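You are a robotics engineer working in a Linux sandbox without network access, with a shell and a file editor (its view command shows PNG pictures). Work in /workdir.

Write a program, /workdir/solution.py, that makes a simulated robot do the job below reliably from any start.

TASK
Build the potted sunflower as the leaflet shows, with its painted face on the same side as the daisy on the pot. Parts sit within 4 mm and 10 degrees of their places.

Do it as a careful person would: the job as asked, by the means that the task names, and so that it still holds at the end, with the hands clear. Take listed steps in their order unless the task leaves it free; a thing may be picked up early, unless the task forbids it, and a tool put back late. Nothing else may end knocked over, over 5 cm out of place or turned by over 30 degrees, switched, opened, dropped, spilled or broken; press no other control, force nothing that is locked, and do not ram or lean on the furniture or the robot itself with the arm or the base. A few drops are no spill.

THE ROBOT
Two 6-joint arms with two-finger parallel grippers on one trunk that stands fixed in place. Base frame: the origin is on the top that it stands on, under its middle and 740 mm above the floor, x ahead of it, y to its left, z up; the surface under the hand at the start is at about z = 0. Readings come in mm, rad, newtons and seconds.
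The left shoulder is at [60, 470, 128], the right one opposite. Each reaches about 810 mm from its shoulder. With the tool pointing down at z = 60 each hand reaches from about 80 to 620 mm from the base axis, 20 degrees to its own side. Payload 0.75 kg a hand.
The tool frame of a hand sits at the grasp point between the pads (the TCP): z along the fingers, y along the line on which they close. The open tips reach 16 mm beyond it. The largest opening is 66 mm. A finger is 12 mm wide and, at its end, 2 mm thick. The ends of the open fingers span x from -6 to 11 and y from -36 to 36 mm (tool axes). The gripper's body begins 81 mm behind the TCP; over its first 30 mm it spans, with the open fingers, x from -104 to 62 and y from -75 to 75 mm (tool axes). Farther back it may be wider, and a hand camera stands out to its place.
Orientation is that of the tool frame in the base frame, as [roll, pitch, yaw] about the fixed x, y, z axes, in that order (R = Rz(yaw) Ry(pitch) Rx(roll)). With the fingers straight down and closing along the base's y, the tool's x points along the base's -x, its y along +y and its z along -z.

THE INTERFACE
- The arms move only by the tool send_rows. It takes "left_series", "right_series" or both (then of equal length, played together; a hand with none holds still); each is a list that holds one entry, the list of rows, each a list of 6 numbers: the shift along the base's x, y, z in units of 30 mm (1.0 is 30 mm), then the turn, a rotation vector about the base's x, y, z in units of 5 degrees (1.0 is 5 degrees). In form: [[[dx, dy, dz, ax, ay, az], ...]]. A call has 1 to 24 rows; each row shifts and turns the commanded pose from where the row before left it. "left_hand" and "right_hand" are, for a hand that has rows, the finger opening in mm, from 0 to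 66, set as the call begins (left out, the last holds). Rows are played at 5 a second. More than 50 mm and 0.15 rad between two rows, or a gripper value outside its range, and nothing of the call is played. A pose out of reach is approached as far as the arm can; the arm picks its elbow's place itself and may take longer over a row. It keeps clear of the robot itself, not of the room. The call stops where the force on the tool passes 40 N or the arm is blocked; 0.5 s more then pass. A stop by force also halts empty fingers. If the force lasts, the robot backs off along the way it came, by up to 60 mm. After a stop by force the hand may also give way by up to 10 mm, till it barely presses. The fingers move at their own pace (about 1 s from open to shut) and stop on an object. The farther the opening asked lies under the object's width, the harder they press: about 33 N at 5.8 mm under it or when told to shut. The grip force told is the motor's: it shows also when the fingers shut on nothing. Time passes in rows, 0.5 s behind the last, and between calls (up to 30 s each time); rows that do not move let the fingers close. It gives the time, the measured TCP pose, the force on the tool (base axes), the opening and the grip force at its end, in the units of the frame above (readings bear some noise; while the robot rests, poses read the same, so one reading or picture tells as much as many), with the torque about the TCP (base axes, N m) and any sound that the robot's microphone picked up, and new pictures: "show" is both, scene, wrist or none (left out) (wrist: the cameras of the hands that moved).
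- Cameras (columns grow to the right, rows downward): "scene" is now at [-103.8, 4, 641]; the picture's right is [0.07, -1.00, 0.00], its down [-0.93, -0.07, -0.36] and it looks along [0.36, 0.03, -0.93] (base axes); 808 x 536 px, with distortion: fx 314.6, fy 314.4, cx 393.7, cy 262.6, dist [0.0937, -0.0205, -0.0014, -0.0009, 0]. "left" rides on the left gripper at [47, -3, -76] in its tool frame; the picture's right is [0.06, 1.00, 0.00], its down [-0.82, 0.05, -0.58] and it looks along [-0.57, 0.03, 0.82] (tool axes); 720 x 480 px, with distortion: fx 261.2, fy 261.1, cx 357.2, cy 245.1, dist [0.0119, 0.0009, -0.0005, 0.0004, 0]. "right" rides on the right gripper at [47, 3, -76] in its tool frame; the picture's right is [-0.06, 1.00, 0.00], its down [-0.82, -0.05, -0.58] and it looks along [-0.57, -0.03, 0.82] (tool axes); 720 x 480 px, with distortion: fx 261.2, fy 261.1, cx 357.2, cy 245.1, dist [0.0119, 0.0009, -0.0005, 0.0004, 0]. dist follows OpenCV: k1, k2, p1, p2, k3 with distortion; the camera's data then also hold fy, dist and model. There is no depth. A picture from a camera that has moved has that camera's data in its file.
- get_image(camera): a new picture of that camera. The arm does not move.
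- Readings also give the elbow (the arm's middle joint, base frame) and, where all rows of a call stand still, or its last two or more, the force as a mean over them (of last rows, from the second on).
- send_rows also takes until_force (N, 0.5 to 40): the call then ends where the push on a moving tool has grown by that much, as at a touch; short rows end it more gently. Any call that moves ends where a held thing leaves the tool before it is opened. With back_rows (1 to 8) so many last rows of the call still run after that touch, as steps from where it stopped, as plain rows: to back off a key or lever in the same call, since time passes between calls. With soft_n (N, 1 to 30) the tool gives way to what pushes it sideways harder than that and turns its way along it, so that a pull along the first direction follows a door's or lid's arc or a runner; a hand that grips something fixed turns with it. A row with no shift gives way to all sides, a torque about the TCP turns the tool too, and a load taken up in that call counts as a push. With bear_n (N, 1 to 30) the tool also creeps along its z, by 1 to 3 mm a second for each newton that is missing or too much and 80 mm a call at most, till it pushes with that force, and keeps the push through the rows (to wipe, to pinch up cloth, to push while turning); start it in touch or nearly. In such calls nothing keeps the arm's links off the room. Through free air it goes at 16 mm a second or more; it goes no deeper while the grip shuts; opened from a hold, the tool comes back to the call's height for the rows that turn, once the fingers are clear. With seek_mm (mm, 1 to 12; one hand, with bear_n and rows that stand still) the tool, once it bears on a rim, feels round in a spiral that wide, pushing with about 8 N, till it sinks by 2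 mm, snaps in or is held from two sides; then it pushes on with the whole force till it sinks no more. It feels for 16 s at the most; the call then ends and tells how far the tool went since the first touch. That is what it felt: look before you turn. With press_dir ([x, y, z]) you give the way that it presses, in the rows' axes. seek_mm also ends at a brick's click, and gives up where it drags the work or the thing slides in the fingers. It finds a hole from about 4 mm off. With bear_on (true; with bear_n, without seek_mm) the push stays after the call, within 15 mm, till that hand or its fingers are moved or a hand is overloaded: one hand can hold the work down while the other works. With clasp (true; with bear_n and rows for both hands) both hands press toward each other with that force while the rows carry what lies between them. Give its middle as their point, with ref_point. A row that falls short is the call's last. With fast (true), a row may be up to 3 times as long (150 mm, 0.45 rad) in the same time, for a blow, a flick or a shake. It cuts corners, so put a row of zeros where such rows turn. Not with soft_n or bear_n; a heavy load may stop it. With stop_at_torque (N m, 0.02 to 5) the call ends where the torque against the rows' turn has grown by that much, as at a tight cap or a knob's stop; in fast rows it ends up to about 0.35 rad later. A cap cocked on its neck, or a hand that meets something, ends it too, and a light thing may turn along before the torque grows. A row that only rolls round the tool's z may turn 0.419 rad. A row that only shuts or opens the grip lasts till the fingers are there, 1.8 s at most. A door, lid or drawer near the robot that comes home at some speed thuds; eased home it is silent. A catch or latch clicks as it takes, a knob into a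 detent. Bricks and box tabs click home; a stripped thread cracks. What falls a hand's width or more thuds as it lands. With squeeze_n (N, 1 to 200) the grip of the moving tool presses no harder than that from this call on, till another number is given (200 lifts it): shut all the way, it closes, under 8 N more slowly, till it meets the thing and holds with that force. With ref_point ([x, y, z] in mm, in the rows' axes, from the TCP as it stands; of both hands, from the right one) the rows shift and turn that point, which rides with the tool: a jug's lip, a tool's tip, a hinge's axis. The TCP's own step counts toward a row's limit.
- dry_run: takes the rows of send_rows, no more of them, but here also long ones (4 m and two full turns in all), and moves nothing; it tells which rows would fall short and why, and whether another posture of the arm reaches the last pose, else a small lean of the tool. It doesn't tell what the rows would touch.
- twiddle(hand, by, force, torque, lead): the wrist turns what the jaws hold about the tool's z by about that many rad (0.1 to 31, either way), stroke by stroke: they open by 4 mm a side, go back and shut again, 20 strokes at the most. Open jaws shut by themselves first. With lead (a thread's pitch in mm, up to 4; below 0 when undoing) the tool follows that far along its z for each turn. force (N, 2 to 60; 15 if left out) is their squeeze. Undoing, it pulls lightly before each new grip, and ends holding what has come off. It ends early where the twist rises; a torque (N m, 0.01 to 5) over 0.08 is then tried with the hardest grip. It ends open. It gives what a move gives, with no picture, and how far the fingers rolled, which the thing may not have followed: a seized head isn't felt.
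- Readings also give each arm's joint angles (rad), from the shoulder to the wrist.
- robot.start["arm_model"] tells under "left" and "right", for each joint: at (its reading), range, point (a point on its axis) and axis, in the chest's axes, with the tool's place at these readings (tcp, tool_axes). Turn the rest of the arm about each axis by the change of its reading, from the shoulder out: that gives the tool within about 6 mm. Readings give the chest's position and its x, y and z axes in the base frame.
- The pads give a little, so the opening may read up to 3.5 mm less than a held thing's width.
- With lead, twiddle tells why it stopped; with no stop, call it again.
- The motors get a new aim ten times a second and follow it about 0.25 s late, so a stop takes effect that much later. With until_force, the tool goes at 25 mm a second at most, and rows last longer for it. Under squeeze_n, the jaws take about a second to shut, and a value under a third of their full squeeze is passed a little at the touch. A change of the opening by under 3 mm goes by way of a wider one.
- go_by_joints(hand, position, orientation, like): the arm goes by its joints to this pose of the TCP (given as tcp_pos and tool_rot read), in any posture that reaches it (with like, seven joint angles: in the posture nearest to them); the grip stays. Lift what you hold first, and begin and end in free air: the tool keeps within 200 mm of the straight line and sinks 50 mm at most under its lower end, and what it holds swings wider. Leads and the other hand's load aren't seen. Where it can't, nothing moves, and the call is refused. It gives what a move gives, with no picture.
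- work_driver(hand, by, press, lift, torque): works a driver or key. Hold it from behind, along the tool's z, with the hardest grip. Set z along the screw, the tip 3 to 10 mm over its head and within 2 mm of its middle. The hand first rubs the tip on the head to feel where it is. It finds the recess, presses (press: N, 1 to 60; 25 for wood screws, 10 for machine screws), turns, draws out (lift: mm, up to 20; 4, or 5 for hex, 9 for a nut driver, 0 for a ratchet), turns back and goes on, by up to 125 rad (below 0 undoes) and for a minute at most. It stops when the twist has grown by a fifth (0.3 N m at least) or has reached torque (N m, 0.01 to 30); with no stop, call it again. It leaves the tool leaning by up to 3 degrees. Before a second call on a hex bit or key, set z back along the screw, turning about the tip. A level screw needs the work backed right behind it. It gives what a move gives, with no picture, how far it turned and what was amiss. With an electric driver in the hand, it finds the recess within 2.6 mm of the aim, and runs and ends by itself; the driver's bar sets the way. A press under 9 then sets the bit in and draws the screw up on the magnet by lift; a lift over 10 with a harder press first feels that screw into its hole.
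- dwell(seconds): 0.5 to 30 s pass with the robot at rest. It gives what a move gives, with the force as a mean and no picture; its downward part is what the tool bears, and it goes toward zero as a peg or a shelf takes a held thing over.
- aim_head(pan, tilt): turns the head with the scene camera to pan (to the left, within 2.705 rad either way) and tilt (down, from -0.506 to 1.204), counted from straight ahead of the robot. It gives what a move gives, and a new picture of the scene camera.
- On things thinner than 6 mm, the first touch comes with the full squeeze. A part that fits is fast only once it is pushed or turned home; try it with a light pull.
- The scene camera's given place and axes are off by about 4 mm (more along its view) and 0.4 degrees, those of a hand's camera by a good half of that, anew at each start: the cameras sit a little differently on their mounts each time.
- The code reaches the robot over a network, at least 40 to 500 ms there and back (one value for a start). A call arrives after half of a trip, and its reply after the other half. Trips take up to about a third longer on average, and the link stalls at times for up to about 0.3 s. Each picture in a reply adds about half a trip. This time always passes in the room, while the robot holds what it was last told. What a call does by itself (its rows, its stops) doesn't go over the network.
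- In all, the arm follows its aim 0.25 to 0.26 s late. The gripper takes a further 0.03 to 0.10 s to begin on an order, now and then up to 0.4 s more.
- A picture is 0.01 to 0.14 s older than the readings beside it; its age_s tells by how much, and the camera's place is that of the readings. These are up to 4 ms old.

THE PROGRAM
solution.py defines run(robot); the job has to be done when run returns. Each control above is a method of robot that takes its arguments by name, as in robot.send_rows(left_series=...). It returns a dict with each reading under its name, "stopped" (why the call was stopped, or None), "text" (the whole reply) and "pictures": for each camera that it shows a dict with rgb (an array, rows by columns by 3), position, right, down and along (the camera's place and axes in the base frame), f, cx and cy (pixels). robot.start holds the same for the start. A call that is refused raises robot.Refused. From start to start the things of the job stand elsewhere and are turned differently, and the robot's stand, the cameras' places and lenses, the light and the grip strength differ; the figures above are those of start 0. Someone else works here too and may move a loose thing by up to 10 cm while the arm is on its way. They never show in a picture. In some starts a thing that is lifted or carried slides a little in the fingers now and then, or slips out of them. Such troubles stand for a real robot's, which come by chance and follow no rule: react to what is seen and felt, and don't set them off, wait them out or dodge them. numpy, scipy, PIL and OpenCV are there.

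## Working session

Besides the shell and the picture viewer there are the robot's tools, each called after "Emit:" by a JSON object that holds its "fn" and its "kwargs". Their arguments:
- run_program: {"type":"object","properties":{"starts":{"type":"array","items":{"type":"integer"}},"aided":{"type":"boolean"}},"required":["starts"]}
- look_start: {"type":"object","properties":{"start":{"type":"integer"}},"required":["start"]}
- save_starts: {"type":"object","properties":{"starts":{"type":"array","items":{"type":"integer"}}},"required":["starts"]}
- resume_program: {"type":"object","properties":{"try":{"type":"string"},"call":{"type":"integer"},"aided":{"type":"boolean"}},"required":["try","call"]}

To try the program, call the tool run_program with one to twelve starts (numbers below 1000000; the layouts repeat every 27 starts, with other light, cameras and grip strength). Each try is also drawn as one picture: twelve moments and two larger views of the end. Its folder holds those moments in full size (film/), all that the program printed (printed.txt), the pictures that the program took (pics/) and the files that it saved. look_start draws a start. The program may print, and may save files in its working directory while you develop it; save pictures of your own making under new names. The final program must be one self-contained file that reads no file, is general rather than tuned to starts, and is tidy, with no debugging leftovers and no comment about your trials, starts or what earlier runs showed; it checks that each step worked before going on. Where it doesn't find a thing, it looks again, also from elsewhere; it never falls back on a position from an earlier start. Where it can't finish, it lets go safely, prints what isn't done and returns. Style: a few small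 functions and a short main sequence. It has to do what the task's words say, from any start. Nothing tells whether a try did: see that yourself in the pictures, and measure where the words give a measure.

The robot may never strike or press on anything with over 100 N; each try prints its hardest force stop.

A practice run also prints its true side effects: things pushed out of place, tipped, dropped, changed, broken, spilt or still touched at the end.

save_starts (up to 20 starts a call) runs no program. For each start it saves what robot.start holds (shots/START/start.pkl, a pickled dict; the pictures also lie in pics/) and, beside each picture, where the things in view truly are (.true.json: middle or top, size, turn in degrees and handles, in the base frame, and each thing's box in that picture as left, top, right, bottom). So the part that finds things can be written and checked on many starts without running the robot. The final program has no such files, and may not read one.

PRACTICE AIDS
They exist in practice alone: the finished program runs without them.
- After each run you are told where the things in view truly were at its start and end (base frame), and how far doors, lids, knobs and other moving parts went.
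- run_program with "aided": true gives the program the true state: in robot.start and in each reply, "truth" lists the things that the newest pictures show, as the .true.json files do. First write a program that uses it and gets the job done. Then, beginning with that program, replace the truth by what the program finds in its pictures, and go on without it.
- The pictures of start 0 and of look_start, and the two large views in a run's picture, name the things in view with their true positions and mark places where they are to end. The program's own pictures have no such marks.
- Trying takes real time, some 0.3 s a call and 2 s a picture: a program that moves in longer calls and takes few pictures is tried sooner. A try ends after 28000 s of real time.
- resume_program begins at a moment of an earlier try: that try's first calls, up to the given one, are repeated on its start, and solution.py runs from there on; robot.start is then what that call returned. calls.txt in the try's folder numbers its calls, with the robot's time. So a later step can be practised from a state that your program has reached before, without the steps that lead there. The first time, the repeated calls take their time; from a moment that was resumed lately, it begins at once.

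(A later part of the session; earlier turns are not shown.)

Emit:
{"fn": "run_program", "kwargs": {"starts": [324,325,326,54005,54008,54014,54017,54018,54020,54025,81001,81014], "aided": false}}

```text
start 324: the program ran to its end; ended at 720 s after 451 calls; force stops 0; side effects: none; picture: runs/038_start324/film.png
truly, at the start (base frame, mm): daisy pot middle [147.0, 35.0, 36.0], turned -111.0 degrees; square stem middle [198.0, -115.0, 86.0], turned -90.0 degrees; leaf pair middle [263.0, -324.0, 16.0], turned -53.0 degrees; disc clip middle [3.0, -158.0, 21.0], turned 25.0 degrees; sunflower disc middle [163.0, 242.0, 70.0], turned -67.0 degrees; sunflower leaflet middle [383.0, 70.0, 133.0], turned -83.0 degrees; flower parts board middle [148.0, -170.0, 20.0], turned -90.0 degrees; sunflower disc holder middle [165.0, 243.0, 16.0], turned -67.0 degrees
truly, at the end (base frame, mm): daisy pot middle [147.0, 35.0, 36.0], turned -111.0 degrees; square stem middle [147.0, 35.0, 112.0], turned -111.0 degrees; leaf pair middle [147.0, 35.0, 114.0], turned 70.0 degrees; disc clip middle [147.0, 35.0, 192.0], turned 69.0 degrees; sunflower disc middle [146.0, 36.0, 254.0], turned -111.0 degrees; sunflower disc holder middle [165.0, 244.0, 16.0], turned -66.0 degrees; brush box middle [270.0, -723.0, 10.0], turned 1.0 degrees; sunflower leaflet middle [383.0, 70.0, 133.0], turned -83.0 degrees; flower parts board middle [147.0, -171.0, 20.0], turned -90.0 degrees
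the left hand finds no place to look from
the sunflower is built

start 325: the program ran to its end; ended at 739 s after 431 calls; force stops 0; side effects: none; picture: runs/038_start325/film.png
truly, at the start (base frame, mm): daisy pot middle [124.0, 54.0, 36.0], turned -83.0 degrees; square stem middle [115.0, -124.0, 86.0], turned -80.0 degrees; leaf pair middle [7.0, -248.0, 25.0], turned -106.0 degrees; disc clip middle [42.0, -93.0, 30.0], turned 31.0 degrees; sunflower disc middle [114.0, 277.0, 70.0], turned -76.0 degrees; sunflower leaflet middle [337.0, 88.0, 133.0], turned -97.0 degrees; flower parts board middle [75.0, -186.0, 20.0], turned -80.0 degrees; sunflower disc holder middle [117.0, 278.0, 16.0], turned -76.0 degrees
truly, at the end (base frame, mm): daisy pot middle [124.0, 54.0, 36.0], turned -83.0 degrees; square stem middle [124.0, 54.0, 112.0], turned 7.0 degrees; leaf pair middle [124.0, 54.0, 114.0], turned 97.0 degrees; disc clip middle [124.0, 54.0, 192.0], turned 97.0 degrees; sunflower disc middle [124.0, 53.0, 254.0], turned -83.0 degrees; sunflower disc holder middle [117.0, 279.0, 16.0], turned -76.0 degrees; sunflower leaflet middle [337.0, 88.0, 133.0], turned -97.0 degrees; brush box middle [220.0, -723.0, 10.0], turned 1.0 degrees; flower parts board middle [75.0, -188.0, 20.0], turned -80.0 degrees
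the sunflower is built

start 326: the program ran to its end; ended at 685 s after 394 calls; force stops 0; side effects: none; picture: runs/038_start326/film.png
truly, at the start (base frame, mm): daisy pot middle [145.0, 10.0, 36.0], turned -71.0 degrees; square stem middle [177.0, -169.0, 86.0], turned -92.0 degrees; leaf pair middle [34.0, -216.0, 25.0], turned 157.0 degrees; disc clip middle [102.0, -317.0, 30.0], turned -167.0 degrees; sunflower disc middle [171.0, 165.0, 70.0], turned -75.0 degrees; sunflower leaflet middle [372.0, 92.0, 133.0], turned -99.0 degrees; brush box middle [270.0, -773.0, 10.0], turned 1.0 degrees; flower parts board middle [125.0, -223.0, 20.0], turned -92.0 degrees
truly, at the end (base frame, mm): daisy pot middle [145.0, 10.0, 36.0], turned -71.0 degrees; square stem middle [145.0, 10.0, 112.0], turned -161.0 degrees; leaf pair middle [145.0, 10.0, 114.0], turned -71.0 degrees; disc clip middle [145.0, 10.0, 192.0], turned 111.0 degrees; sunflower disc middle [144.0, 10.0, 254.0], turned -70.0 degrees; flower parts board middle [124.0, -225.0, 20.0], turned -92.0 degrees; sunflower leaflet middle [372.0, 92.0, 133.0], turned -99.0 degrees; sunflower disc holder middle [173.0, 167.0, 16.0], turned -75.0 degrees; brush box middle [270.0, -773.0, 10.0], turned 1.0 degrees
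the sunflower is built

start 54005: the program ran to its end; ended at 1083 s after 563 calls; force stops 0; side effects: none; picture: runs/038_start54005/film.png
truly, at the start (base frame, mm): daisy pot middle [157.0, 64.0, 36.0], turned -22.0 degrees; square stem middle [210.0, -108.0, 86.0], turned -90.0 degrees; leaf pair middle [184.0, -67.0, 25.0], turned -179.0 degrees; disc clip middle [26.0, -204.0, 21.0], turned -74.0 degrees; sunflower disc middle [124.0, 256.0, 70.0], turned -59.0 degrees; sunflower leaflet middle [389.0, 85.0, 133.0], turned -94.0 degrees; flower parts board middle [159.0, -163.0, 20.0], turned -90.0 degrees; sunflower disc holder middle [126.0, 258.0, 16.0], turned -59.0 degrees
truly, at the end (base frame, mm): daisy pot middle [217.0, 52.0, 36.0], turned -19.0 degrees; square stem middle [217.0, 52.0, 112.0], turned -19.0 degrees; leaf pair middle [217.0, 52.0, 114.0], turned -19.0 degrees; disc clip middle [217.0, 52.0, 192.0], turned -21.0 degrees; sunflower disc middle [218.0, 52.0, 254.0], turned -21.0 degrees; sunflower disc holder middle [127.0, 264.0, 16.0], turned -57.0 degrees; brush box middle [270.0, -723.0, 10.0], turned 1.0 degrees; sunflower leaflet middle [389.0, 85.0, 133.0], turned -94.0 degrees; flower parts board middle [158.0, -165.0, 20.0], turned -91.0 degrees
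the pot is not where it was seen
the disc does not sit right
the sunflower is built

start 54008: the program ran to its end; ended at 803 s after 453 calls; force stops 0; side effects: none; picture: runs/038_start54008/film.png
truly, at the start (base frame, mm): daisy pot middle [186.0, 76.0, 36.0], turned -88.0 degrees; square stem middle [198.0, -115.0, 86.0], turned -90.0 degrees; leaf pair middle [109.0, -217.0, 25.0], turned 83.0 degrees; disc clip middle [40.0, -210.0, 21.0], turned 48.0 degrees; sunflower disc middle [122.0, 254.0, 70.0], turned -82.0 degrees; sunflower leaflet middle [375.0, 63.0, 133.0], turned -88.0 degrees; flower parts board middle [148.0, -170.0, 20.0], turned -90.0 degrees; sunflower disc holder middle [124.0, 254.0, 16.0], turned -82.0 degrees
truly, at the end (base frame, mm): daisy pot middle [186.0, 76.0, 36.0], turned -88.0 degrees; square stem middle [186.0, 76.0, 112.0], turned -178.0 degrees; leaf pair middle [187.0, 77.0, 114.0], turned 89.0 degrees; disc clip middle [187.0, 76.0, 192.0], turned -88.0 degrees; sunflower disc middle [186.0, 75.0, 254.0], turned -88.0 degrees; sunflower disc holder middle [123.0, 255.0, 16.0], turned -82.0 degrees; brush box middle [270.0, -723.0, 10.0], turned 1.0 degrees; flower parts board middle [146.0, -172.0, 20.0], turned -90.0 degrees; sunflower leaflet middle [375.0, 63.0, 133.0], turned -88.0 degrees
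the sunflower is built

start 54014: the program ran to its end; ended at 723 s after 419 calls; force stops 0; side effects: none; picture: runs/038_start54014/film.png
truly, at the start (base frame, mm): daisy pot middle [163.0, 46.0, 36.0], turned -115.0 degrees; square stem middle [205.0, -105.0, 86.0], turned -93.0 degrees; leaf pair middle [103.0, -278.0, 16.0], turned 165.0 degrees; disc clip middle [178.0, -175.0, 30.0], turned 58.0 degrees; sunflower disc middle [190.0, 258.0, 70.0], turned -69.0 degrees; sunflower leaflet middle [390.0, 18.0, 133.0], turned -94.0 degrees; flower parts board middle [152.0, -158.0, 20.0], turned -93.0 degrees; sunflower disc holder middle [193.0, 259.0, 16.0], turned -69.0 degrees
truly, at the end (base frame, mm): daisy pot middle [163.0, 46.0, 36.0], turned -115.0 degrees; square stem middle [163.0, 47.0, 112.0], turned -25.0 degrees; leaf pair middle [164.0, 47.0, 114.0], turned 65.0 degrees; disc clip middle [163.0, 47.0, 192.0], turned 65.0 degrees; sunflower disc middle [164.0, 48.0, 254.0], turned -115.0 degrees; sunflower disc holder middle [191.0, 259.0, 16.0], turned -69.0 degrees; brush box middle [270.0, -723.0, 10.0], turned 1.0 degrees; flower parts board middle [152.0, -159.0, 20.0], turned -93.0 degrees
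the sunflower is built

start 54017: the program ran to its end; ended at 809 s after 511 calls; force stops 0; side effects: none; picture: runs/038_start54017/film.png
truly, at the start (base frame, mm): daisy pot middle [124.0, -6.0, 36.0], turned -85.0 degrees; square stem middle [130.0, -155.0, 86.0], turned -96.0 degrees; leaf pair middle [158.0, -345.0, 16.0], turned -14.0 degrees; disc clip middle [93.0, -205.0, 30.0], turned 55.0 degrees; sunflower disc middle [111.0, 247.0, 70.0], turned -111.0 degrees; flower parts board middle [75.0, -204.0, 20.0], turned -96.0 degrees; sunflower disc holder middle [114.0, 246.0, 16.0], turned -111.0 degrees; sunflower leaflet middle [326.0, 17.0, 133.0], turned -93.0 degrees
truly, at the end (base frame, mm): daisy pot middle [124.0, -6.0, 36.0], turned -85.0 degrees; square stem middle [124.0, -6.0, 112.0], turned 5.0 degrees; leaf pair middle [125.0, -7.0, 114.0], turned 93.0 degrees; disc clip middle [124.0, -7.0, 192.0], turned 95.0 degrees; sunflower disc middle [122.0, -6.0, 254.0], turned -85.0 degrees; sunflower disc holder middle [114.0, 246.0, 16.0], turned -111.0 degrees; flower parts board middle [74.0, -207.0, 20.0], turned -96.0 degrees
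stopped in row 13 (right hand): the held thing left the tool; the commanded pose is now the measured one
another grasp of the leaf pair is needed
the sunflower is built

start 54018: the program ran to its end; ended at 674 s after 415 calls; force stops 0; side effects: none; picture: runs/038_start54018/film.png
truly, at the start (base frame, mm): daisy pot middle [177.0, 40.0, 36.0], turned -116.0 degrees; square stem middle [198.0, -115.0, 86.0], turned -90.0 degrees; leaf pair middle [37.0, -164.0, 19.0], turned 32.0 degrees; disc clip middle [205.0, -187.0, 30.0], turned 39.0 degrees; sunflower disc middle [126.0, 240.0, 70.0], turned -73.0 degrees; sunflower leaflet middle [384.0, 48.0, 133.0], turned -90.0 degrees; flower parts board middle [148.0, -170.0, 20.0], turned -90.0 degrees; sunflower disc holder middle [128.0, 241.0, 16.0], turned -73.0 degrees
truly, at the end (base frame, mm): daisy pot middle [177.0, 40.0, 36.0], turned -116.0 degrees; square stem middle [177.0, 41.0, 112.0], turned -116.0 degrees; leaf pair middle [178.0, 41.0, 114.0], turned -115.0 degrees; disc clip middle [177.0, 41.0, 191.0], turned -115.0 degrees; sunflower disc middle [178.0, 42.0, 254.0], turned -115.0 degrees; sunflower disc holder middle [128.0, 241.0, 16.0], turned -73.0 degrees; brush box middle [270.0, -723.0, 10.0], turned 1.0 degrees; flower parts board middle [147.0, -172.0, 20.0], turned -90.0 degrees; sunflower leaflet middle [384.0, 48.0, 133.0], turned -90.0 degrees
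the sunflower is built

start 54020: the program ran to its end; ended at 721 s after 412 calls; force stops 0; side effects: none; picture: runs/038_start54020/film.png
truly, at the start (base frame, mm): daisy pot middle [145.0, 10.0, 36.0], turned -97.0 degrees; square stem middle [198.0, -115.0, 86.0], turned -90.0 degrees; leaf pair middle [86.0, -212.0, 25.0], turned 103.0 degrees; disc clip middle [169.0, -295.0, 21.0], turned 112.0 degrees; sunflower disc middle [208.0, 218.0, 70.0], turned -83.0 degrees; sunflower leaflet middle [387.0, 58.0, 133.0], turned -92.0 degrees; sunflower disc holder middle [211.0, 218.0, 16.0], turned -83.0 degrees; flower parts board middle [148.0, -170.0, 20.0], turned -90.0 degrees
truly, at the end (base frame, mm): daisy pot middle [145.0, 10.0, 36.0], turned -97.0 degrees; square stem middle [145.0, 10.0, 112.0], turned -7.0 degrees; leaf pair middle [144.0, 10.0, 114.0], turned 84.0 degrees; disc clip middle [145.0, 10.0, 192.0], turned 83.0 degrees; sunflower disc middle [144.0, 11.0, 254.0], turned -97.0 degrees; sunflower disc holder middle [211.0, 218.0, 16.0], turned -83.0 degrees; brush box middle [270.0, -723.0, 10.0], turned 1.0 degrees; flower parts board middle [146.0, -173.0, 20.0], turned -90.0 degrees; sunflower leaflet middle [387.0, 58.0, 133.0], turned -92.0 degrees
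the sunflower is built

start 54025: the program ran to its end; ended at 684 s after 402 calls; force stops 0; side effects: none; picture: runs/038_start54025/film.png
truly, at the start (base frame, mm): daisy pot middle [187.0, 35.0, 36.0], turned -99.0 degrees; square stem middle [195.0, -123.0, 86.0], turned -93.0 degrees; leaf pair middle [56.0, -136.0, 25.0], turned 179.0 degrees; disc clip middle [156.0, -309.0, 19.0], turned 92.0 degrees; sunflower disc middle [198.0, 291.0, 70.0], turned -57.0 degrees; sunflower leaflet middle [386.0, 43.0, 133.0], turned -88.0 degrees; flower parts board middle [142.0, -175.0, 20.0], turned -93.0 degrees; sunflower disc holder middle [200.0, 292.0, 16.0], turned -57.0 degrees
truly, at the end (base frame, mm): daisy pot middle [187.0, 35.0, 36.0], turned -99.0 degrees; square stem middle [187.0, 35.0, 112.0], turned 171.0 degrees; leaf pair middle [187.0, 35.0, 114.0], turned 84.0 degrees; disc clip middle [187.0, 35.0, 192.0], turned -98.0 degrees; sunflower disc middle [187.0, 37.0, 254.0], turned -98.0 degrees; sunflower disc holder middle [201.0, 293.0, 16.0], turned -57.0 degrees; brush box middle [270.0, -723.0, 10.0], turned 1.0 degrees; flower parts board middle [141.0, -177.0, 20.0], turned -93.0 degrees
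the sunflower is built

start 81001: the program ran to its end; ended at 1002 s after 619 calls; force stops 0; side effects: none; picture: runs/038_start81001/film.png
truly, at the start (base frame, mm): daisy pot middle [124.0, 54.0, 36.0], turned -83.0 degrees; square stem middle [115.0, -124.0, 86.0], turned -80.0 degrees; leaf pair middle [7.0, -248.0, 25.0], turned -107.0 degrees; disc clip middle [42.0, -93.0, 30.0], turned 31.0 degrees; sunflower disc middle [114.0, 277.0, 70.0], turned -76.0 degrees; sunflower leaflet middle [337.0, 88.0, 133.0], turned -97.0 degrees; flower parts board middle [75.0, -186.0, 20.0], turned -80.0 degrees; sunflower disc holder middle [117.0, 278.0, 16.0], turned -76.0 degrees
truly, at the end (base frame, mm): daisy pot middle [163.0, 126.0, 36.0], turned -87.0 degrees; square stem middle [163.0, 126.0, 112.0], turned -177.0 degrees; leaf pair middle [163.0, 126.0, 114.0], turned 93.0 degrees; disc clip middle [162.0, 126.0, 192.0], turned 94.0 degrees; sunflower disc middle [162.0, 124.0, 254.0], turned -86.0 degrees; sunflower disc holder middle [116.0, 279.0, 16.0], turned -76.0 degrees; brush box middle [220.0, -723.0, 10.0], turned 1.0 degrees; sunflower leaflet middle [337.0, 88.0, 133.0], turned -97.0 degrees; flower parts board middle [77.0, -188.0, 20.0], turned -80.0 degrees
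the pot is not where it was seen
another grasp of the leaf pair is needed
the fingers missed the clip
the disc does not sit right
the sunflower is built

start 81014: the program ran to its end; ended at 1118 s after 543 calls; force stops 1, the hardest at 43 N; side effects: none; picture: runs/038_start81014/film.png
truly, at the start (base frame, mm): daisy pot middle [163.0, 46.0, 36.0], turned -115.0 degrees; square stem middle [205.0, -105.0, 86.0], turned -93.0 degrees; leaf pair middle [104.0, -278.0, 16.0], turned 165.0 degrees; disc clip middle [178.0, -175.0, 30.0], turned 58.0 degrees; sunflower disc middle [190.0, 258.0, 70.0], turned -69.0 degrees; sunflower leaflet middle [390.0, 18.0, 133.0], turned -94.0 degrees; flower parts board middle [153.0, -158.0, 20.0], turned -93.0 degrees; sunflower disc holder middle [192.0, 259.0, 16.0], turned -69.0 degrees
truly, at the end (base frame, mm): daisy pot middle [163.0, 46.0, 36.0], turned -115.0 degrees; square stem middle [163.0, 46.0, 112.0], turned -25.0 degrees; leaf pair middle [163.0, 46.0, 114.0], turned 65.0 degrees; disc clip middle [162.0, 46.0, 192.0], turned 65.0 degrees; sunflower disc middle [163.0, 48.0, 254.0], turned -115.0 degrees; sunflower disc holder middle [192.0, 260.0, 16.0], turned -69.0 degrees; brush box middle [270.0, -723.0, 10.0], turned 1.0 degrees; flower parts board middle [152.0, -161.0, 20.0], turned -93.0 degrees
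stopped in row 1 (right hand): the force on the tool passed its limit at 43 N (the readings are from after the stop); the commanded pose is now the measured one
no grasp of the leaf pair leaves room
the right hand is held down
another grasp of the leaf pair is needed
the sunflower is built
```

View /workdir/runs/037_start317/film.png

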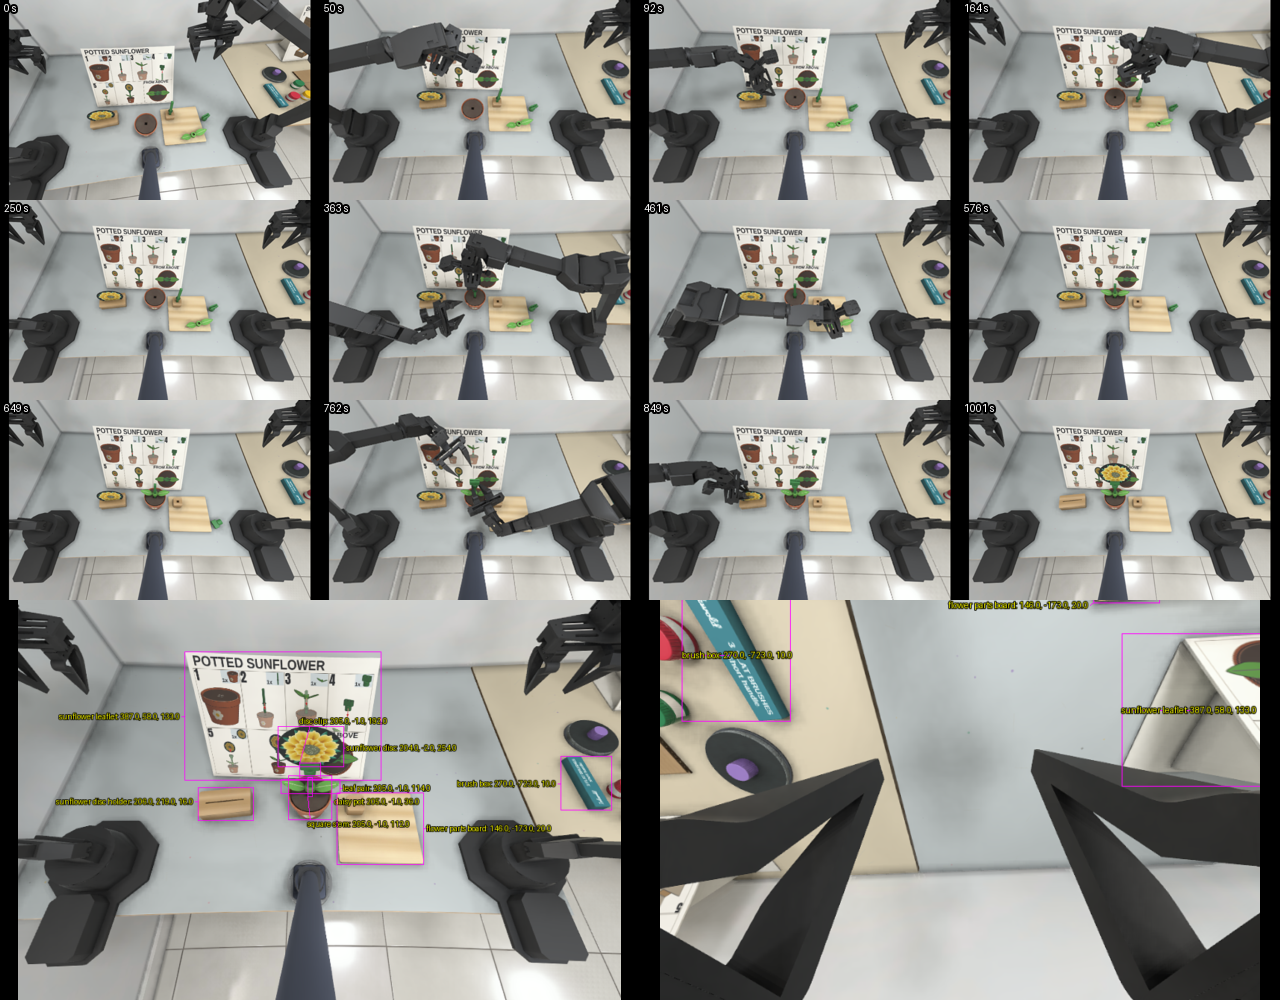

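```bash
cd /workdir && md5sum solution.py && ls runs | tail -30 && ls runs/038_start81014 && cat runs/038_start81014/printed.txt && echo ---- && cat runs/038_start54017/printed.txt
```

```text
5ba5184f455a0fc7f5638baf486540d3  solution.py
036_start306
036_start307
036_start308
036_start309
036_start310
036_start311
037_start312
037_start313
037_start314
037_start315
037_start316
037_start317
037_start318
037_start319
037_start320
037_start321
037_start322
037_start323
038_start324
038_start325
038_start326
038_start54005
038_start54008
038_start54014
038_start54017
038_start54018
038_start54020
038_start54025
038_start81001
038_start81014
calls.txt
film
film.png
pics
printed.txt
solution.py
stopped in row 1 (right hand): the force on the tool passed its limit at 43 N (the readings are from after the stop); the commanded pose is now the measured one
no grasp of the leaf pair leaves room
the right hand is held down
another grasp of the leaf pair is needed
the sunflower is built
----
stopped in row 13 (right hand): the held thing left the tool; the commanded pose is now the measured one
another grasp of the leaf pair is needed
the sunflower is built
```

View /workdir/runs/038_start81014/film.png

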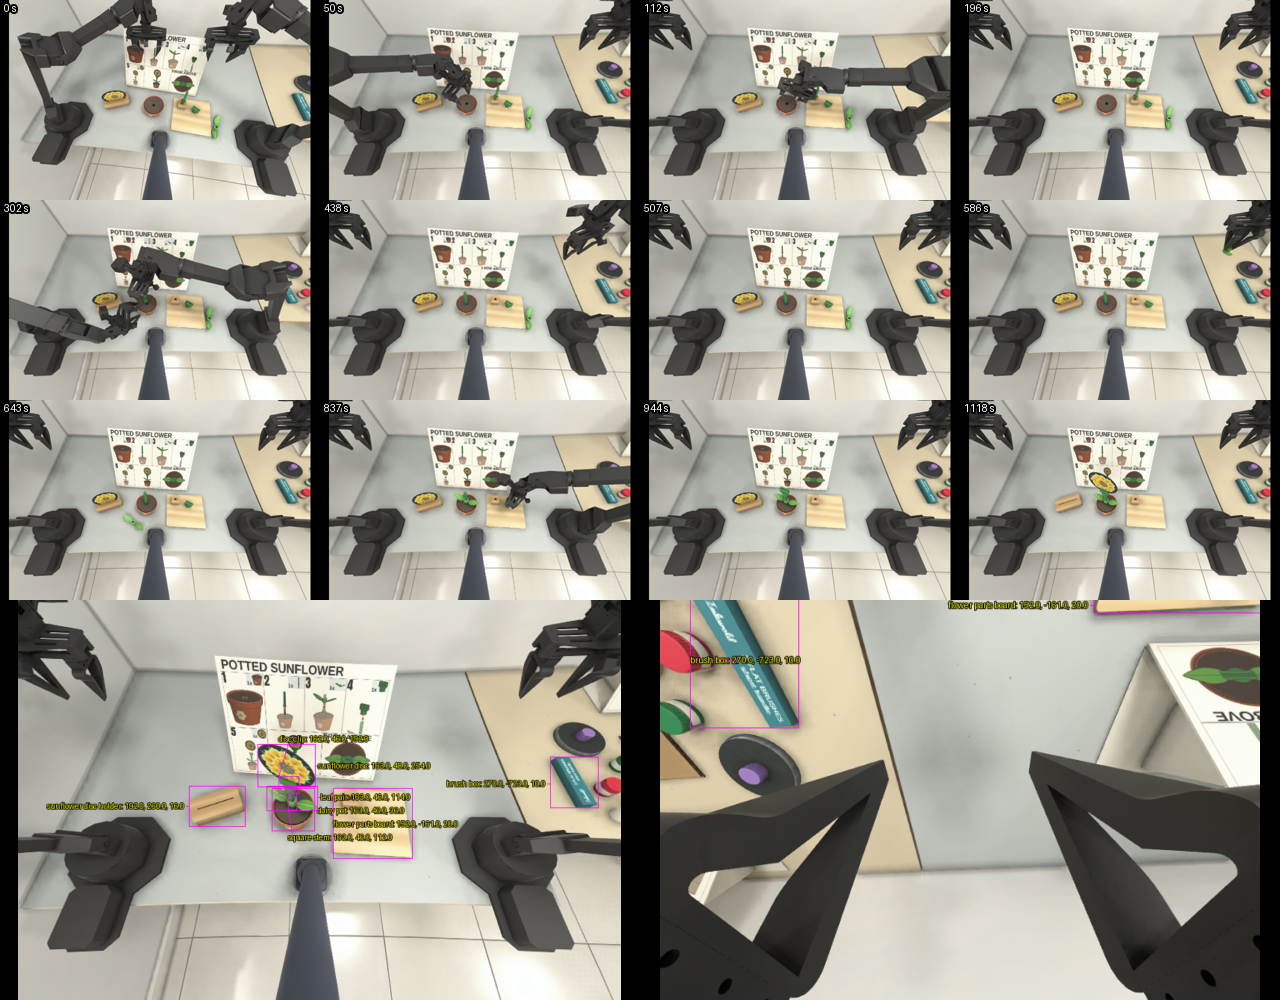

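```bash
cd /workdir && wc -l runs/038_start81014/calls.txt && grep -n -i -E "stop|limit" runs/038_start81014/calls.txt | head; awk 'NR>=1' runs/038_start81014/calls.txt | cut -c1-220 | sed -n 95,190p; ls runs/038_start81014/pics | tr '\n' ' '
```

```text
543 runs/038_start81014/calls.txt
95 246.9 s send_rows
96 248.1 s send_rows
97 250.6 s send_rows
98 251.8 s send_rows
99 253.0 s send_rows
100 254.1 s send_rows
101 255.3 s send_rows
102 256.5 s send_rows
103 257.7 s send_rows
104 258.9 s send_rows
105 262.6 s send_rows
106 264.2 s send_rows
107 265.4 s send_rows
108 269.4 s send_rows
109 271.0 s send_rows
110 272.2 s send_rows
111 278.4 s send_rows
112 284.1 s send_rows
113 286.3 s send_rows
114 287.9 s send_rows
115 289.1 s send_rows
116 290.4 s send_rows
117 292.0 s send_rows
118 293.1 s send_rows
119 294.2 s send_rows
120 295.5 s send_rows
121 296.7 s send_rows
122 297.9 s send_rows
123 299.0 s send_rows
124 300.4 s send_rows
125 301.6 s send_rows
126 302.8 s send_rows
127 303.9 s send_rows
128 305.2 s send_rows
129 307.0 s send_rows
130 308.2 s send_rows
131 309.6 s send_rows
132 310.8 s send_rows
133 312.0 s send_rows
134 313.2 s send_rows
135 314.3 s send_rows
136 315.5 s send_rows
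137 316.6 s send_rows
138 317.8 s send_rows
139 319.0 s send_rows
140 320.1 s send_rows
141 321.3 s send_rows
142 322.5 s send_rows
143 323.7 s send_rows
144 325.0 s send_rows
145 326.2 s send_rows
146 327.4 s send_rows
147 328.6 s send_rows
148 329.8 s send_rows
149 331.1 s send_rows
150 332.3 s send_rows
151 333.5 s send_rows
152 334.6 s send_rows
153 335.8 s send_rows
154 338.0 s send_rows
155 340.3 s send_rows
156 341.6 s send_rows
157 342.9 s send_rows
158 344.1 s send_rows
159 346.9 s send_rows
160 348.2 s send_rows
161 354.6 s send_rows
162 359.0 s send_rows
163 360.7 s send_rows
164 365.6 s send_rows
165 367.3 s send_rows
166 368.8 s aim_head
167 370.4 s aim_head
168 374.9 s send_rows
169 376.2 s send_rows
170 377.4 s send_rows
171 383.5 s send_rows
172 385.1 s send_rows
173 387.4 s send_rows
174 388.5 s send_rows
175 393.4 s send_rows
176 395.2 s send_rows
177 396.4 s send_rows
178 400.0 s send_rows
179 401.7 s send_rows
180 411.1 s send_rows
181 413.0 s send_rows
182 414.2 s send_rows
183 417.2 s send_rows
184 418.6 s send_rows
185 419.8 s send_rows
186 421.1 s send_rows
187 422.3 s send_rows
188 423.5 s send_rows
189 424.7 s send_rows
190 425.9 s send_rows
000_left.json 000_left.png 000_right.json 000_right.png 000_scene.json 000_scene.png 001_scene.json 001_scene.png 007_scene.json 007_scene.png 008_left.json 008_left.png 013_left.json 013_left.png 017_left.json 017_left.png 021_left.json 021_left.png 025_left.json 025_left.png 029_left.json 029_left.png 033_left.json 033_left.png 037_left.json 037_left.png 042_left.json 042_left.png 048_right.json 048_right.png 052_right.json 052_right.png 056_right.json 056_right.png 061_right.json 061_right.png 066_right.json 066_right.png 072_right.json 072_right.png 076_right.json 076_right.png 081_right.json 081_right.png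 085_right.json 085_right.png 090_scene.json 090_scene.png 091_scene.json 091_scene.png 092_scene.json 092_scene.png 093_left.json 093_left.png 094_scene.json 094_scene.png 095_scene.json 095_scene.png 100_right.json 100_right.png 105_right.json 105_right.png 108_right.json 108_right.png 115_right.json 115_right.png 137_left.json 137_left.png 143_left.json 143_left.png 144_right.json 144_right.png 157_left.json 157_left.png 157_right.json 157_right.png 191_left.json 191_left.png 191_right.json 191_right.png 198_scene.json 198_scene.png 199_scene.json 199_scene.png 202_right.json 202_right.png 206_right.json 206_right.png 210_right.json 210_right.png 215_right.json 215_right.png 232_scene.json 232_scene.png 233_scene.json 233_scene.png 236_right.json 236_right.png 240_right.json 240_right.png 243_right.json 243_right.png 260_scene.json 260_scene.png 261_scene.json 261_scene.png 264_right.json 264_right.png 268_right.json 268_right.png 271_right.json 271_right.png 277_right.json 277_right.png 299_scene.json 299_scene.png 300_scene.json 300_scene.png 301_scene.json 301_scene.png 325_scene.json 325_scene.png 326_scene.json 326_scene.png 329_left.json 329_left.png 332_left.json 332_left.png 335_left.json 335_left.png 341_left.json 341_left.png 365_right.json 365_right.png 369_right.json 369_right.png 370_left.json 370_left.png 375_left.json 375_left.png 375_right.json 375_right.png 406_left.json 406_left.png 406_right.json 406_right.png 411_scene.json 411_scene.png 412_scene.json 412_scene.png 415_right.json 415_right.png 418_right.json 418_right.png 421_right.json 421_right.png 427_right.json 427_right.png 446_left.json 446_left.png 450_left.json 450_left.png 451_right.json 451_right.png 458_left.json 458_left.png 458_right.json 458_right.png 488_left.json 488_left.png 488_right.json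 488_right.png 494_scene.json 494_scene.png 495_scene.json 495_scene.png 498_left.json 498_left.png 501_left.json 501_left.png 504_left.json 504_left.png 509_left.json 509_left.png 527_right.json 527_right.png 531_right.json 531_right.png 532_left.json 532_left.png 545_left.json 545_left.png 545_right.json 545_right.png 573_left.json 573_left.png 573_right.json 573_right.png 582_left.json 582_left.png 585_left.json 585_left.png 590_left.json 590_left.png 
```

```bash
cd /workdir && ls src tools && wc -l src/*.py && cat src/0*.py src/1*.py | head -420
```

```text
src:
a_geo.py
b_shapes.py
c_see.py
d_arm.py
e_plan.py
f_find.py
g_build.py

tools:
brief.sh
brief2.sh
build.sh
ed.py
fake.py
fake2.py
fake3.py
fitkin.py
lint.py
mosaic.py
overview.py
replay.py
sfm.py
shape.py
   99 src/a_geo.py
   54 src/b_shapes.py
  297 src/c_see.py
  139 src/d_arm.py
  228 src/e_plan.py
  211 src/f_find.py
  350 src/g_build.py
 1378 totalcat: 'src/0*.py': No such file or directory
cat: 'src/1*.py': No such file or directory
```

```bash
cd /workdir && cat src/a_geo.py src/b_shapes.py src/d_arm.py
```

```text
"""Builds the potted sunflower: stem into the pot, leaves and clip onto the stem, disc into the clip.

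The hands lie some degrees off their readings, so each arm first calibrates itself on the pot. Every
pose then comes from fitting the outlines of simple solids to the pictures. Lengths are in mm.
"""
import collections
import itertools
import math
import operator

import cv2
import numpy as np
from numpy.linalg import inv, norm
from scipy.ndimage import gaussian_filter1d
from scipy.spatial import ConvexHull, cKDTree
from scipy.spatial.distance import cdist
from scipy.spatial.transform import Rotation

# ---------------------------------------------------------------- poses and solids

X, Y, Z = np.eye(3)
REST = np.zeros(3)
first = operator.itemgetter(0)


def pose(turn=REST, shift=REST):
    """A 4 x 4 pose from a rotation vector in degrees and a shift."""
    matrix = np.eye(4)
    matrix[:3, :3] = cv2.Rodrigues(np.radians(np.asarray(turn, float)))[0]
    matrix[:3, 3] = shift
    return matrix


def framed(axes, origin):
    return pose(Rotation.from_matrix(np.transpose(axes)).as_rotvec(degrees=True), origin)


def turn_of(matrix):
    return np.degrees(cv2.Rodrigues(matrix[:3, :3])[0][:, 0])


def gap(goal, now):
    """The turn (degrees) and the shift that lead from one pose to another, in base axes."""
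    return np.r_[turn_of(goal @ inv(now)), goal[:3, 3] - now[:3, 3]]


def moved(matrix, points):
    return np.asarray(points) @ matrix[:3, :3].T + matrix[:3, 3]


def lifted(matrix, height):
    return pose(shift=height * Z) @ matrix


def tilt_of(matrix):
    return np.degrees(np.arccos(np.clip(matrix[2, 2], -1, 1)))


def yaw_of(matrix):
    return np.degrees(np.arctan2(matrix[1, 0] - matrix[0, 1], matrix[0, 0] + matrix[1, 1]))


def block(xs, ys, zs, bevel=0.0):
    """The corners of a box whose edges are cut back by the bevel."""
    corners = np.array(list(itertools.product(xs, ys, zs)), float)
    inward = bevel * np.sign(corners.mean(0) - corners)
    return np.unique(np.vstack([corners + inward * (1 - axis) for axis in np.eye(3)]), axis=0)


def lathe(*rings, sides=40):
    """The corners of a round solid given as (radius, height) pairs."""
    angles = np.arange(sides) * 2 * np.pi / sides
    return np.vstack([np.c_[r * np.cos(angles), r * np.sin(angles), np.full(sides, z)] for r, z in rings])


def skin(shape, spacing):
    """Points spread over a shape's surface."""
    points = []
    for _, _, corners in shape:
        for a, b, c in corners[ConvexHull(corners, qhull_options="QJ").simplices]:
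            parts = int(max(norm(a - b), norm(a - c), norm(b - c)) / spacing) + 1
            u, v = np.tril_indices(parts + 1)
            points.append(a + (np.outer(u - v, b - a) + np.outer(v, c - a)) / parts)
    points = np.vstack([corners for _, _, corners in shape] + points)
    return points[np.unique(np.round(points / spacing) @ [1, 1e3, 1e6], return_index=True)[1]]


def best_of(options, enough):
    """The option whose first entry is highest, or None; it looks no further once one is enough."""
    seen = []
    for option in options:
        seen.append(option)
        if option[0] >= enough:
            break
    return max(seen, key=first, default=None)


class Trouble(Exception):
    """A step did not work."""


# ---------------------------------------------------------------- the things' shapes
# A shape lists convex solids as (layer, tint, corners). In a picture a higher layer hides a lower one;
# a solid without a tint is only an obstacle. Every part stands on its origin with the leaves' plane
# along x and the daisy's side toward -y; the disc has its origin in its middle.

def blade(side):
    """The corners of one leaf."""
    widths = {0: 2, 0.05: 5.1, 0.13: 9.2, 0.25: 12.8, 0.4: 14.3, 0.55: 14, 0.7: 10.6, 0.85: 6.6, 1: 1.3}
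    return np.array([[side * (11 + 54.9 * along - 0.39 * face), edge * width, 5.9 + 24.2 * along + 0.92 * face]
                     for along, width in widths.items() for edge in (-1, 1) for face in (-1.25, 1.25)])


def drawing(points):
    """Where points that are printed on the leaflet lie in its frame."""
    return moved(pose(61 * X, (0, -96.5, 3)), np.c_[np.array(points)[:, :2], np.zeros(len(points))])


def square(half, *heights):
    return block((-half, half), (-half, half), heights)


POT = [(2, "clay", lathe((51.6, 58.6), (53.1, 74.6), (51.8, 76.1), sides=48)),
       (2, "clay", lathe((37.9, 0), (38.9, 1.5), (48.3, 58))), (3, "dark", square(5.45, 71.6))]
STEM = [(4, "green", square(4.95, 0, 150)), (4, "green", lathe((11, 60), (11, 62), sides=24))]
LEAVES = [(4, "green", lathe((10.7, 0), (11.9, 1.2), (11.9, 17.7), (10.7, 18.9), sides=24)),
          (4, "green", blade(1)), (4, "green", blade(-1)), (5, "dark", square(5.37, 18.9))]
CLIP = [(4, "green", block((-19.7, 19.7), (-7.7, 7.7), (19, 41), bevel=1.4)),
        (4, "green", lathe((11.7, 0), (12.9, 1.2), (12.9, 18.5), (11.7, 19.7), sides=24))]
DISC = [(6, "any", moved(pose(90 * X), lathe((60, -0.6), (60, 0.6), sides=60)))]
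BOARD = [(0, None, square(24, 9, 39)), (0, None, block((-145, 45), (-155, 45), (0, 9)))]
HOLDER = [(0, None, block((-65, 65), (-35, 35), (0, 32)))]
LEAFLET = [(1, "dark", drawing([(side * x - 151, y) for side in (-1, 1)
                                for x, y in ((18, 151), (31, 157), (46, 224), (22, 236))])),
           (1, "dark", drawing(lathe((52.7, 0), sides=20) + (125.5, 66.9, 0))),
           (0, None, np.vstack([block((-210, 210), (-97, 97), [0]), block((-210, 210), [48], [265])]))]
SHOULDERS = [(0, None, lathe((120, 0), (118, 60), (110, 90), (78, 170)) + (60, y, 0)) for y in (-470, 470)]
MAST = [(0, None, lathe((48, 0), (36, 140))), (0, None, np.vstack([lathe((24, 90)), lathe((24, 570)) - 162 * X]))]

FINGER = np.vstack([block((-0.95, 8.94), (-0.2, 1.7), [15.5]), block((-27.1, 26), [7.15], [-54.2]),
                    block((-27.1, 22.4), [32.5], [-54.2])])
KNUCKLE = block((-27, 33), (6, 30), (-75, -55))
HAND = [(9, None, corners) for corners in (
    block((-28, 30), (-75, 75), (-115, -78)), block((-108, -28), (-28, 28), (-135, -80)),
    block((30, 62), (-14, 14), (-100, -62)), lathe((42, -115), (48, -235), sides=12))]
PAD = np.array([3.5, 0, 8])       # the middle of the grip in the tool frame
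TIP = np.array([4, 0, 12])        # where the fingertips push
CAMERA = np.array([47, 0, -76])


def fingers(opening):
    return [(layer, tint, (corners + Y * opening / 2) * [1, side, 1])
            for side in (-1, 1) for layer, tint, corners in ((8, "dark", FINGER), (9, None, KNUCKLE))]


# ---------------------------------------------------------------- the arms

def swing(about_z, about_y):
    cz, sz, cy, sy = math.cos(about_z), math.sin(about_z), math.cos(about_y), math.sin(about_y)
    return np.array([[cz * cy, -sz, cz * sy], [sz * cy, cz, sz * sy], [-sy, 0, cy]])


def span(a, b):
    """About how far the hand sweeps between two sets of joint angles."""
    return norm((a - b) * [550, 550, 400, 230, 230, 110], axis=-1)


class Arm:
    """One arm: its kinematics, the errors of its readings and its plain motions."""
    JOINTS = [0, 1, 3, 4, 5, 6]
    LOWEST = np.array([-2.2, -0.9, 0.5, -2.6, 0.3, -2.9])
    HIGHEST = np.array([2.2, 1.1, 2.85, 2.6, 2.1, 2.9])
    UPPER_ARM, FOREARM, HAND = np.array([59.55, 0, 300]), 300, 199.75

    def __init__(self, bench, side):
        start = bench.robot.start
        model = start["arm_model"][side]
        self.bench, self.side = bench, side
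        self.shoulder = np.add(model["point"][1], start["chest position"])
        self.signs = np.where([1, 0, 0, 1, 0, 1], np.sign(model["axis"][0][2]), 1)
        self.offsets, self.mount = Guess([1.2, 1.2, 1.2, 3, 3, 3]), Guess([0.3, 0.3, 0.3, 2.5, 2.5, 3.5])
        self.unknown, self.command = [self.offsets, self.mount], self.joints()
        self.barred = np.zeros((0, 6))      # joint angles beyond which the robot would not go

    def read(self, name, reading=None):
        return (reading or self.bench.reading)[f"{self.side}_{name}"]

    def joints(self, reading=None):
        return np.array(self.read("joint angles", reading))[self.JOINTS]

    def chain(self, joints):
        """The tool's pose, the joints' axes, and the elbow and wrist, for angles without errors."""
        waist, shoulder, elbow, twist, bend, roll = joints * self.signs
        upper, fore, tool = swing(waist, shoulder), swing(waist, shoulder + elbow), np.eye(4)
        hand, middle = fore @ swing(twist, bend), self.shoulder + upper @ self.UPPER_ARM
        wrist = middle + self.FOREARM * fore[:, 2]
        tool[:3, :3], tool[:3, 3] = hand @ swing(roll, 0), wrist + self.HAND * hand[:, 2]
        return tool, np.array([Z, upper[:, 1], upper[:, 1], fore[:, 2], hand[:, 1], hand[:, 2]]), middle, wrist

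    def posture(self, joints):
        """The same, as it truly is when the motors read these angles."""
        return self.chain(joints + np.radians(self.offsets.value))

    def true(self, joints):
        return self.posture(joints)[0]

    def amend(self, reading=None):
        """Turns a pose as it is read into the true one."""
        joints = self.joints(reading)
        return self.true(joints) @ inv(self.chain(joints)[0])

    def tool(self, reading=None):
        roll, pitch, yaw = self.read("tool_rot", reading)
        told = pose(np.degrees(roll) * X, self.read("tcp_pos", reading))
        told[:3, :3] = swing(yaw, pitch) @ told[:3, :3]
        return self.amend(reading) @ told

    def toward(self, goal, joints, now=None):
        """The change of the joints that takes the tool to a pose nearby."""
        tool, axes, elbow, wrist = self.posture(joints)
        levers = tool[:3, 3] - [self.shoulder, self.shoulder, elbow, wrist, wrist, wrist]
        slopes = np.c_[np.degrees(axes), np.cross(axes, levers)] * self.signs[:, None]
        return np.linalg.solve(slopes @ slopes.T + np.eye(6), slopes @ gap(goal, tool if now is None else now))

    def solve(self, goal):
        """The joint angles that bring the tool to a pose, or None."""
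        x, y, z = reach = goal[:3, 3] - self.HAND * goal[:3, 2] - self.shoulder
        upper, crook, far = norm(self.UPPER_ARM), math.atan2(self.UPPER_ARM[0], self.UPPER_ARM[2]), norm(reach)
        if not 100 < far < upper + self.FOREARM:
            return None
        waist = math.atan2(y, x)
        elbow = math.acos((far ** 2 - upper ** 2 - self.FOREARM ** 2) / (2 * upper * self.FOREARM))
        shoulder = math.atan2(math.hypot(x, y), z) - math.asin(self.FOREARM * math.sin(elbow) / far)
        hand = swing(waist, shoulder + elbow).T @ goal[:3, :3]
        joints = np.array([waist, shoulder - crook, elbow + crook, math.atan2(hand[1, 2], hand[0, 2]),
                           math.acos(np.clip(hand[2, 2], -1, 1)), math.atan2(hand[2, 1], -hand[2, 0])])
        joints = joints * self.signs - np.radians(self.offsets.value)
        return joints if np.all((joints > self.LOWEST) & (joints < self.HIGHEST)) else None

    def send(self, commands, opening=None):
        """Plays commanded joint angles, a row for each."""
        poses = [self.chain(joints)[0] for joints in [self.command, *commands]]
        rows = [(np.roll(gap(b, a), 3) / [30, 30, 30, 5, 5, 5]).tolist() for a, b in zip(poses, poses[1:])]
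        grip = {} if opening is None else {self.side + "_hand": opening}
        for index in range(0, len(rows), 24):
            self.bench.call("send_rows", **{self.side + "_series": [rows[index:index + 24]]}, **grip)
        self.command = commands[-1]

    def grip(self, opening):
        self.send([self.command] * 6, opening)

    def sweep(self, corners, pace=40):
        """Goes through these joint angles at so many mm a row; the command's lead over the joints fades on the way."""
        points = [self.joints()]
        for corner in corners:
            poses = [self.chain(joints)[0] for joints in np.linspace(points[-1], corner, 9)]
            steps = np.array([gap(b, a) for a, b in zip(poses, poses[1:])])
            rows = 8 * max(norm(steps[:, 3:], axis=1).max(), 5 * norm(steps[:, :3], axis=1).max()) / pace
            points += [*np.linspace(points[-1], corner, int(rows) + 2)[1:], corner]
        gone = np.cumsum(span(np.diff(points, axis=0), 0))
        self.send(points[1:] + np.outer(np.exp(-gone / 500), self.command - points[0]))

    def follow(self, corners):
        """The same, but it halts shortly before the end to take up how far the arm hangs behind."""
        before, last = [self.joints(), *corners][-2:]
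        self.sweep([*corners[:-1], last + (before - last) * 90 / max(span(before, last), 180)])
        self.sweep([last])

    def glide(self, goal, stride, resistance=9):
        """Goes straight to a pose in strides, making up for the lag; False if something holds it back."""
        last = self.tool()
        way, calm = gap(goal, last), np.array(self.read("force"))
        strides = int(max(norm(way[3:]), 3 * norm(way[:3])) / stride) + 1
        for _ in range(strides):
            ahead = pose(way[:3] / strides) @ last
            ahead[:3, 3] = last[:3, 3] + way[3:] / strides
            step = self.toward(ahead, self.joints(), last) + 0.5 * self.toward(last, self.joints(), self.tool())
            self.send([self.command + step])
            last = ahead
            behind, push = np.array([gap(last, self.tool())[3:], calm - self.read("force")]) @ way[3:]
            if behind > 2 * norm(way[3:]) and push > resistance * norm(way[3:]):
                return False
        return True

    def settle(self, goal, across=0.9, along=1.8):
        """Creeps up on a pose; the joints stick and slip, so it stops as soon as it is near enough."""
        for tries in range(10):
            miss = gap(goal, self.tool()) / (1 + tries / 10)
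            if norm(miss[3:5]) < across and abs(miss[5]) < along and norm(miss[:3]) < 1:
                return
            gain = np.clip(norm(miss[3:]) / 8, 0.45, 0.8)
            self.send([self.command + gain * self.toward(goal, self.joints(), self.tool())])
```

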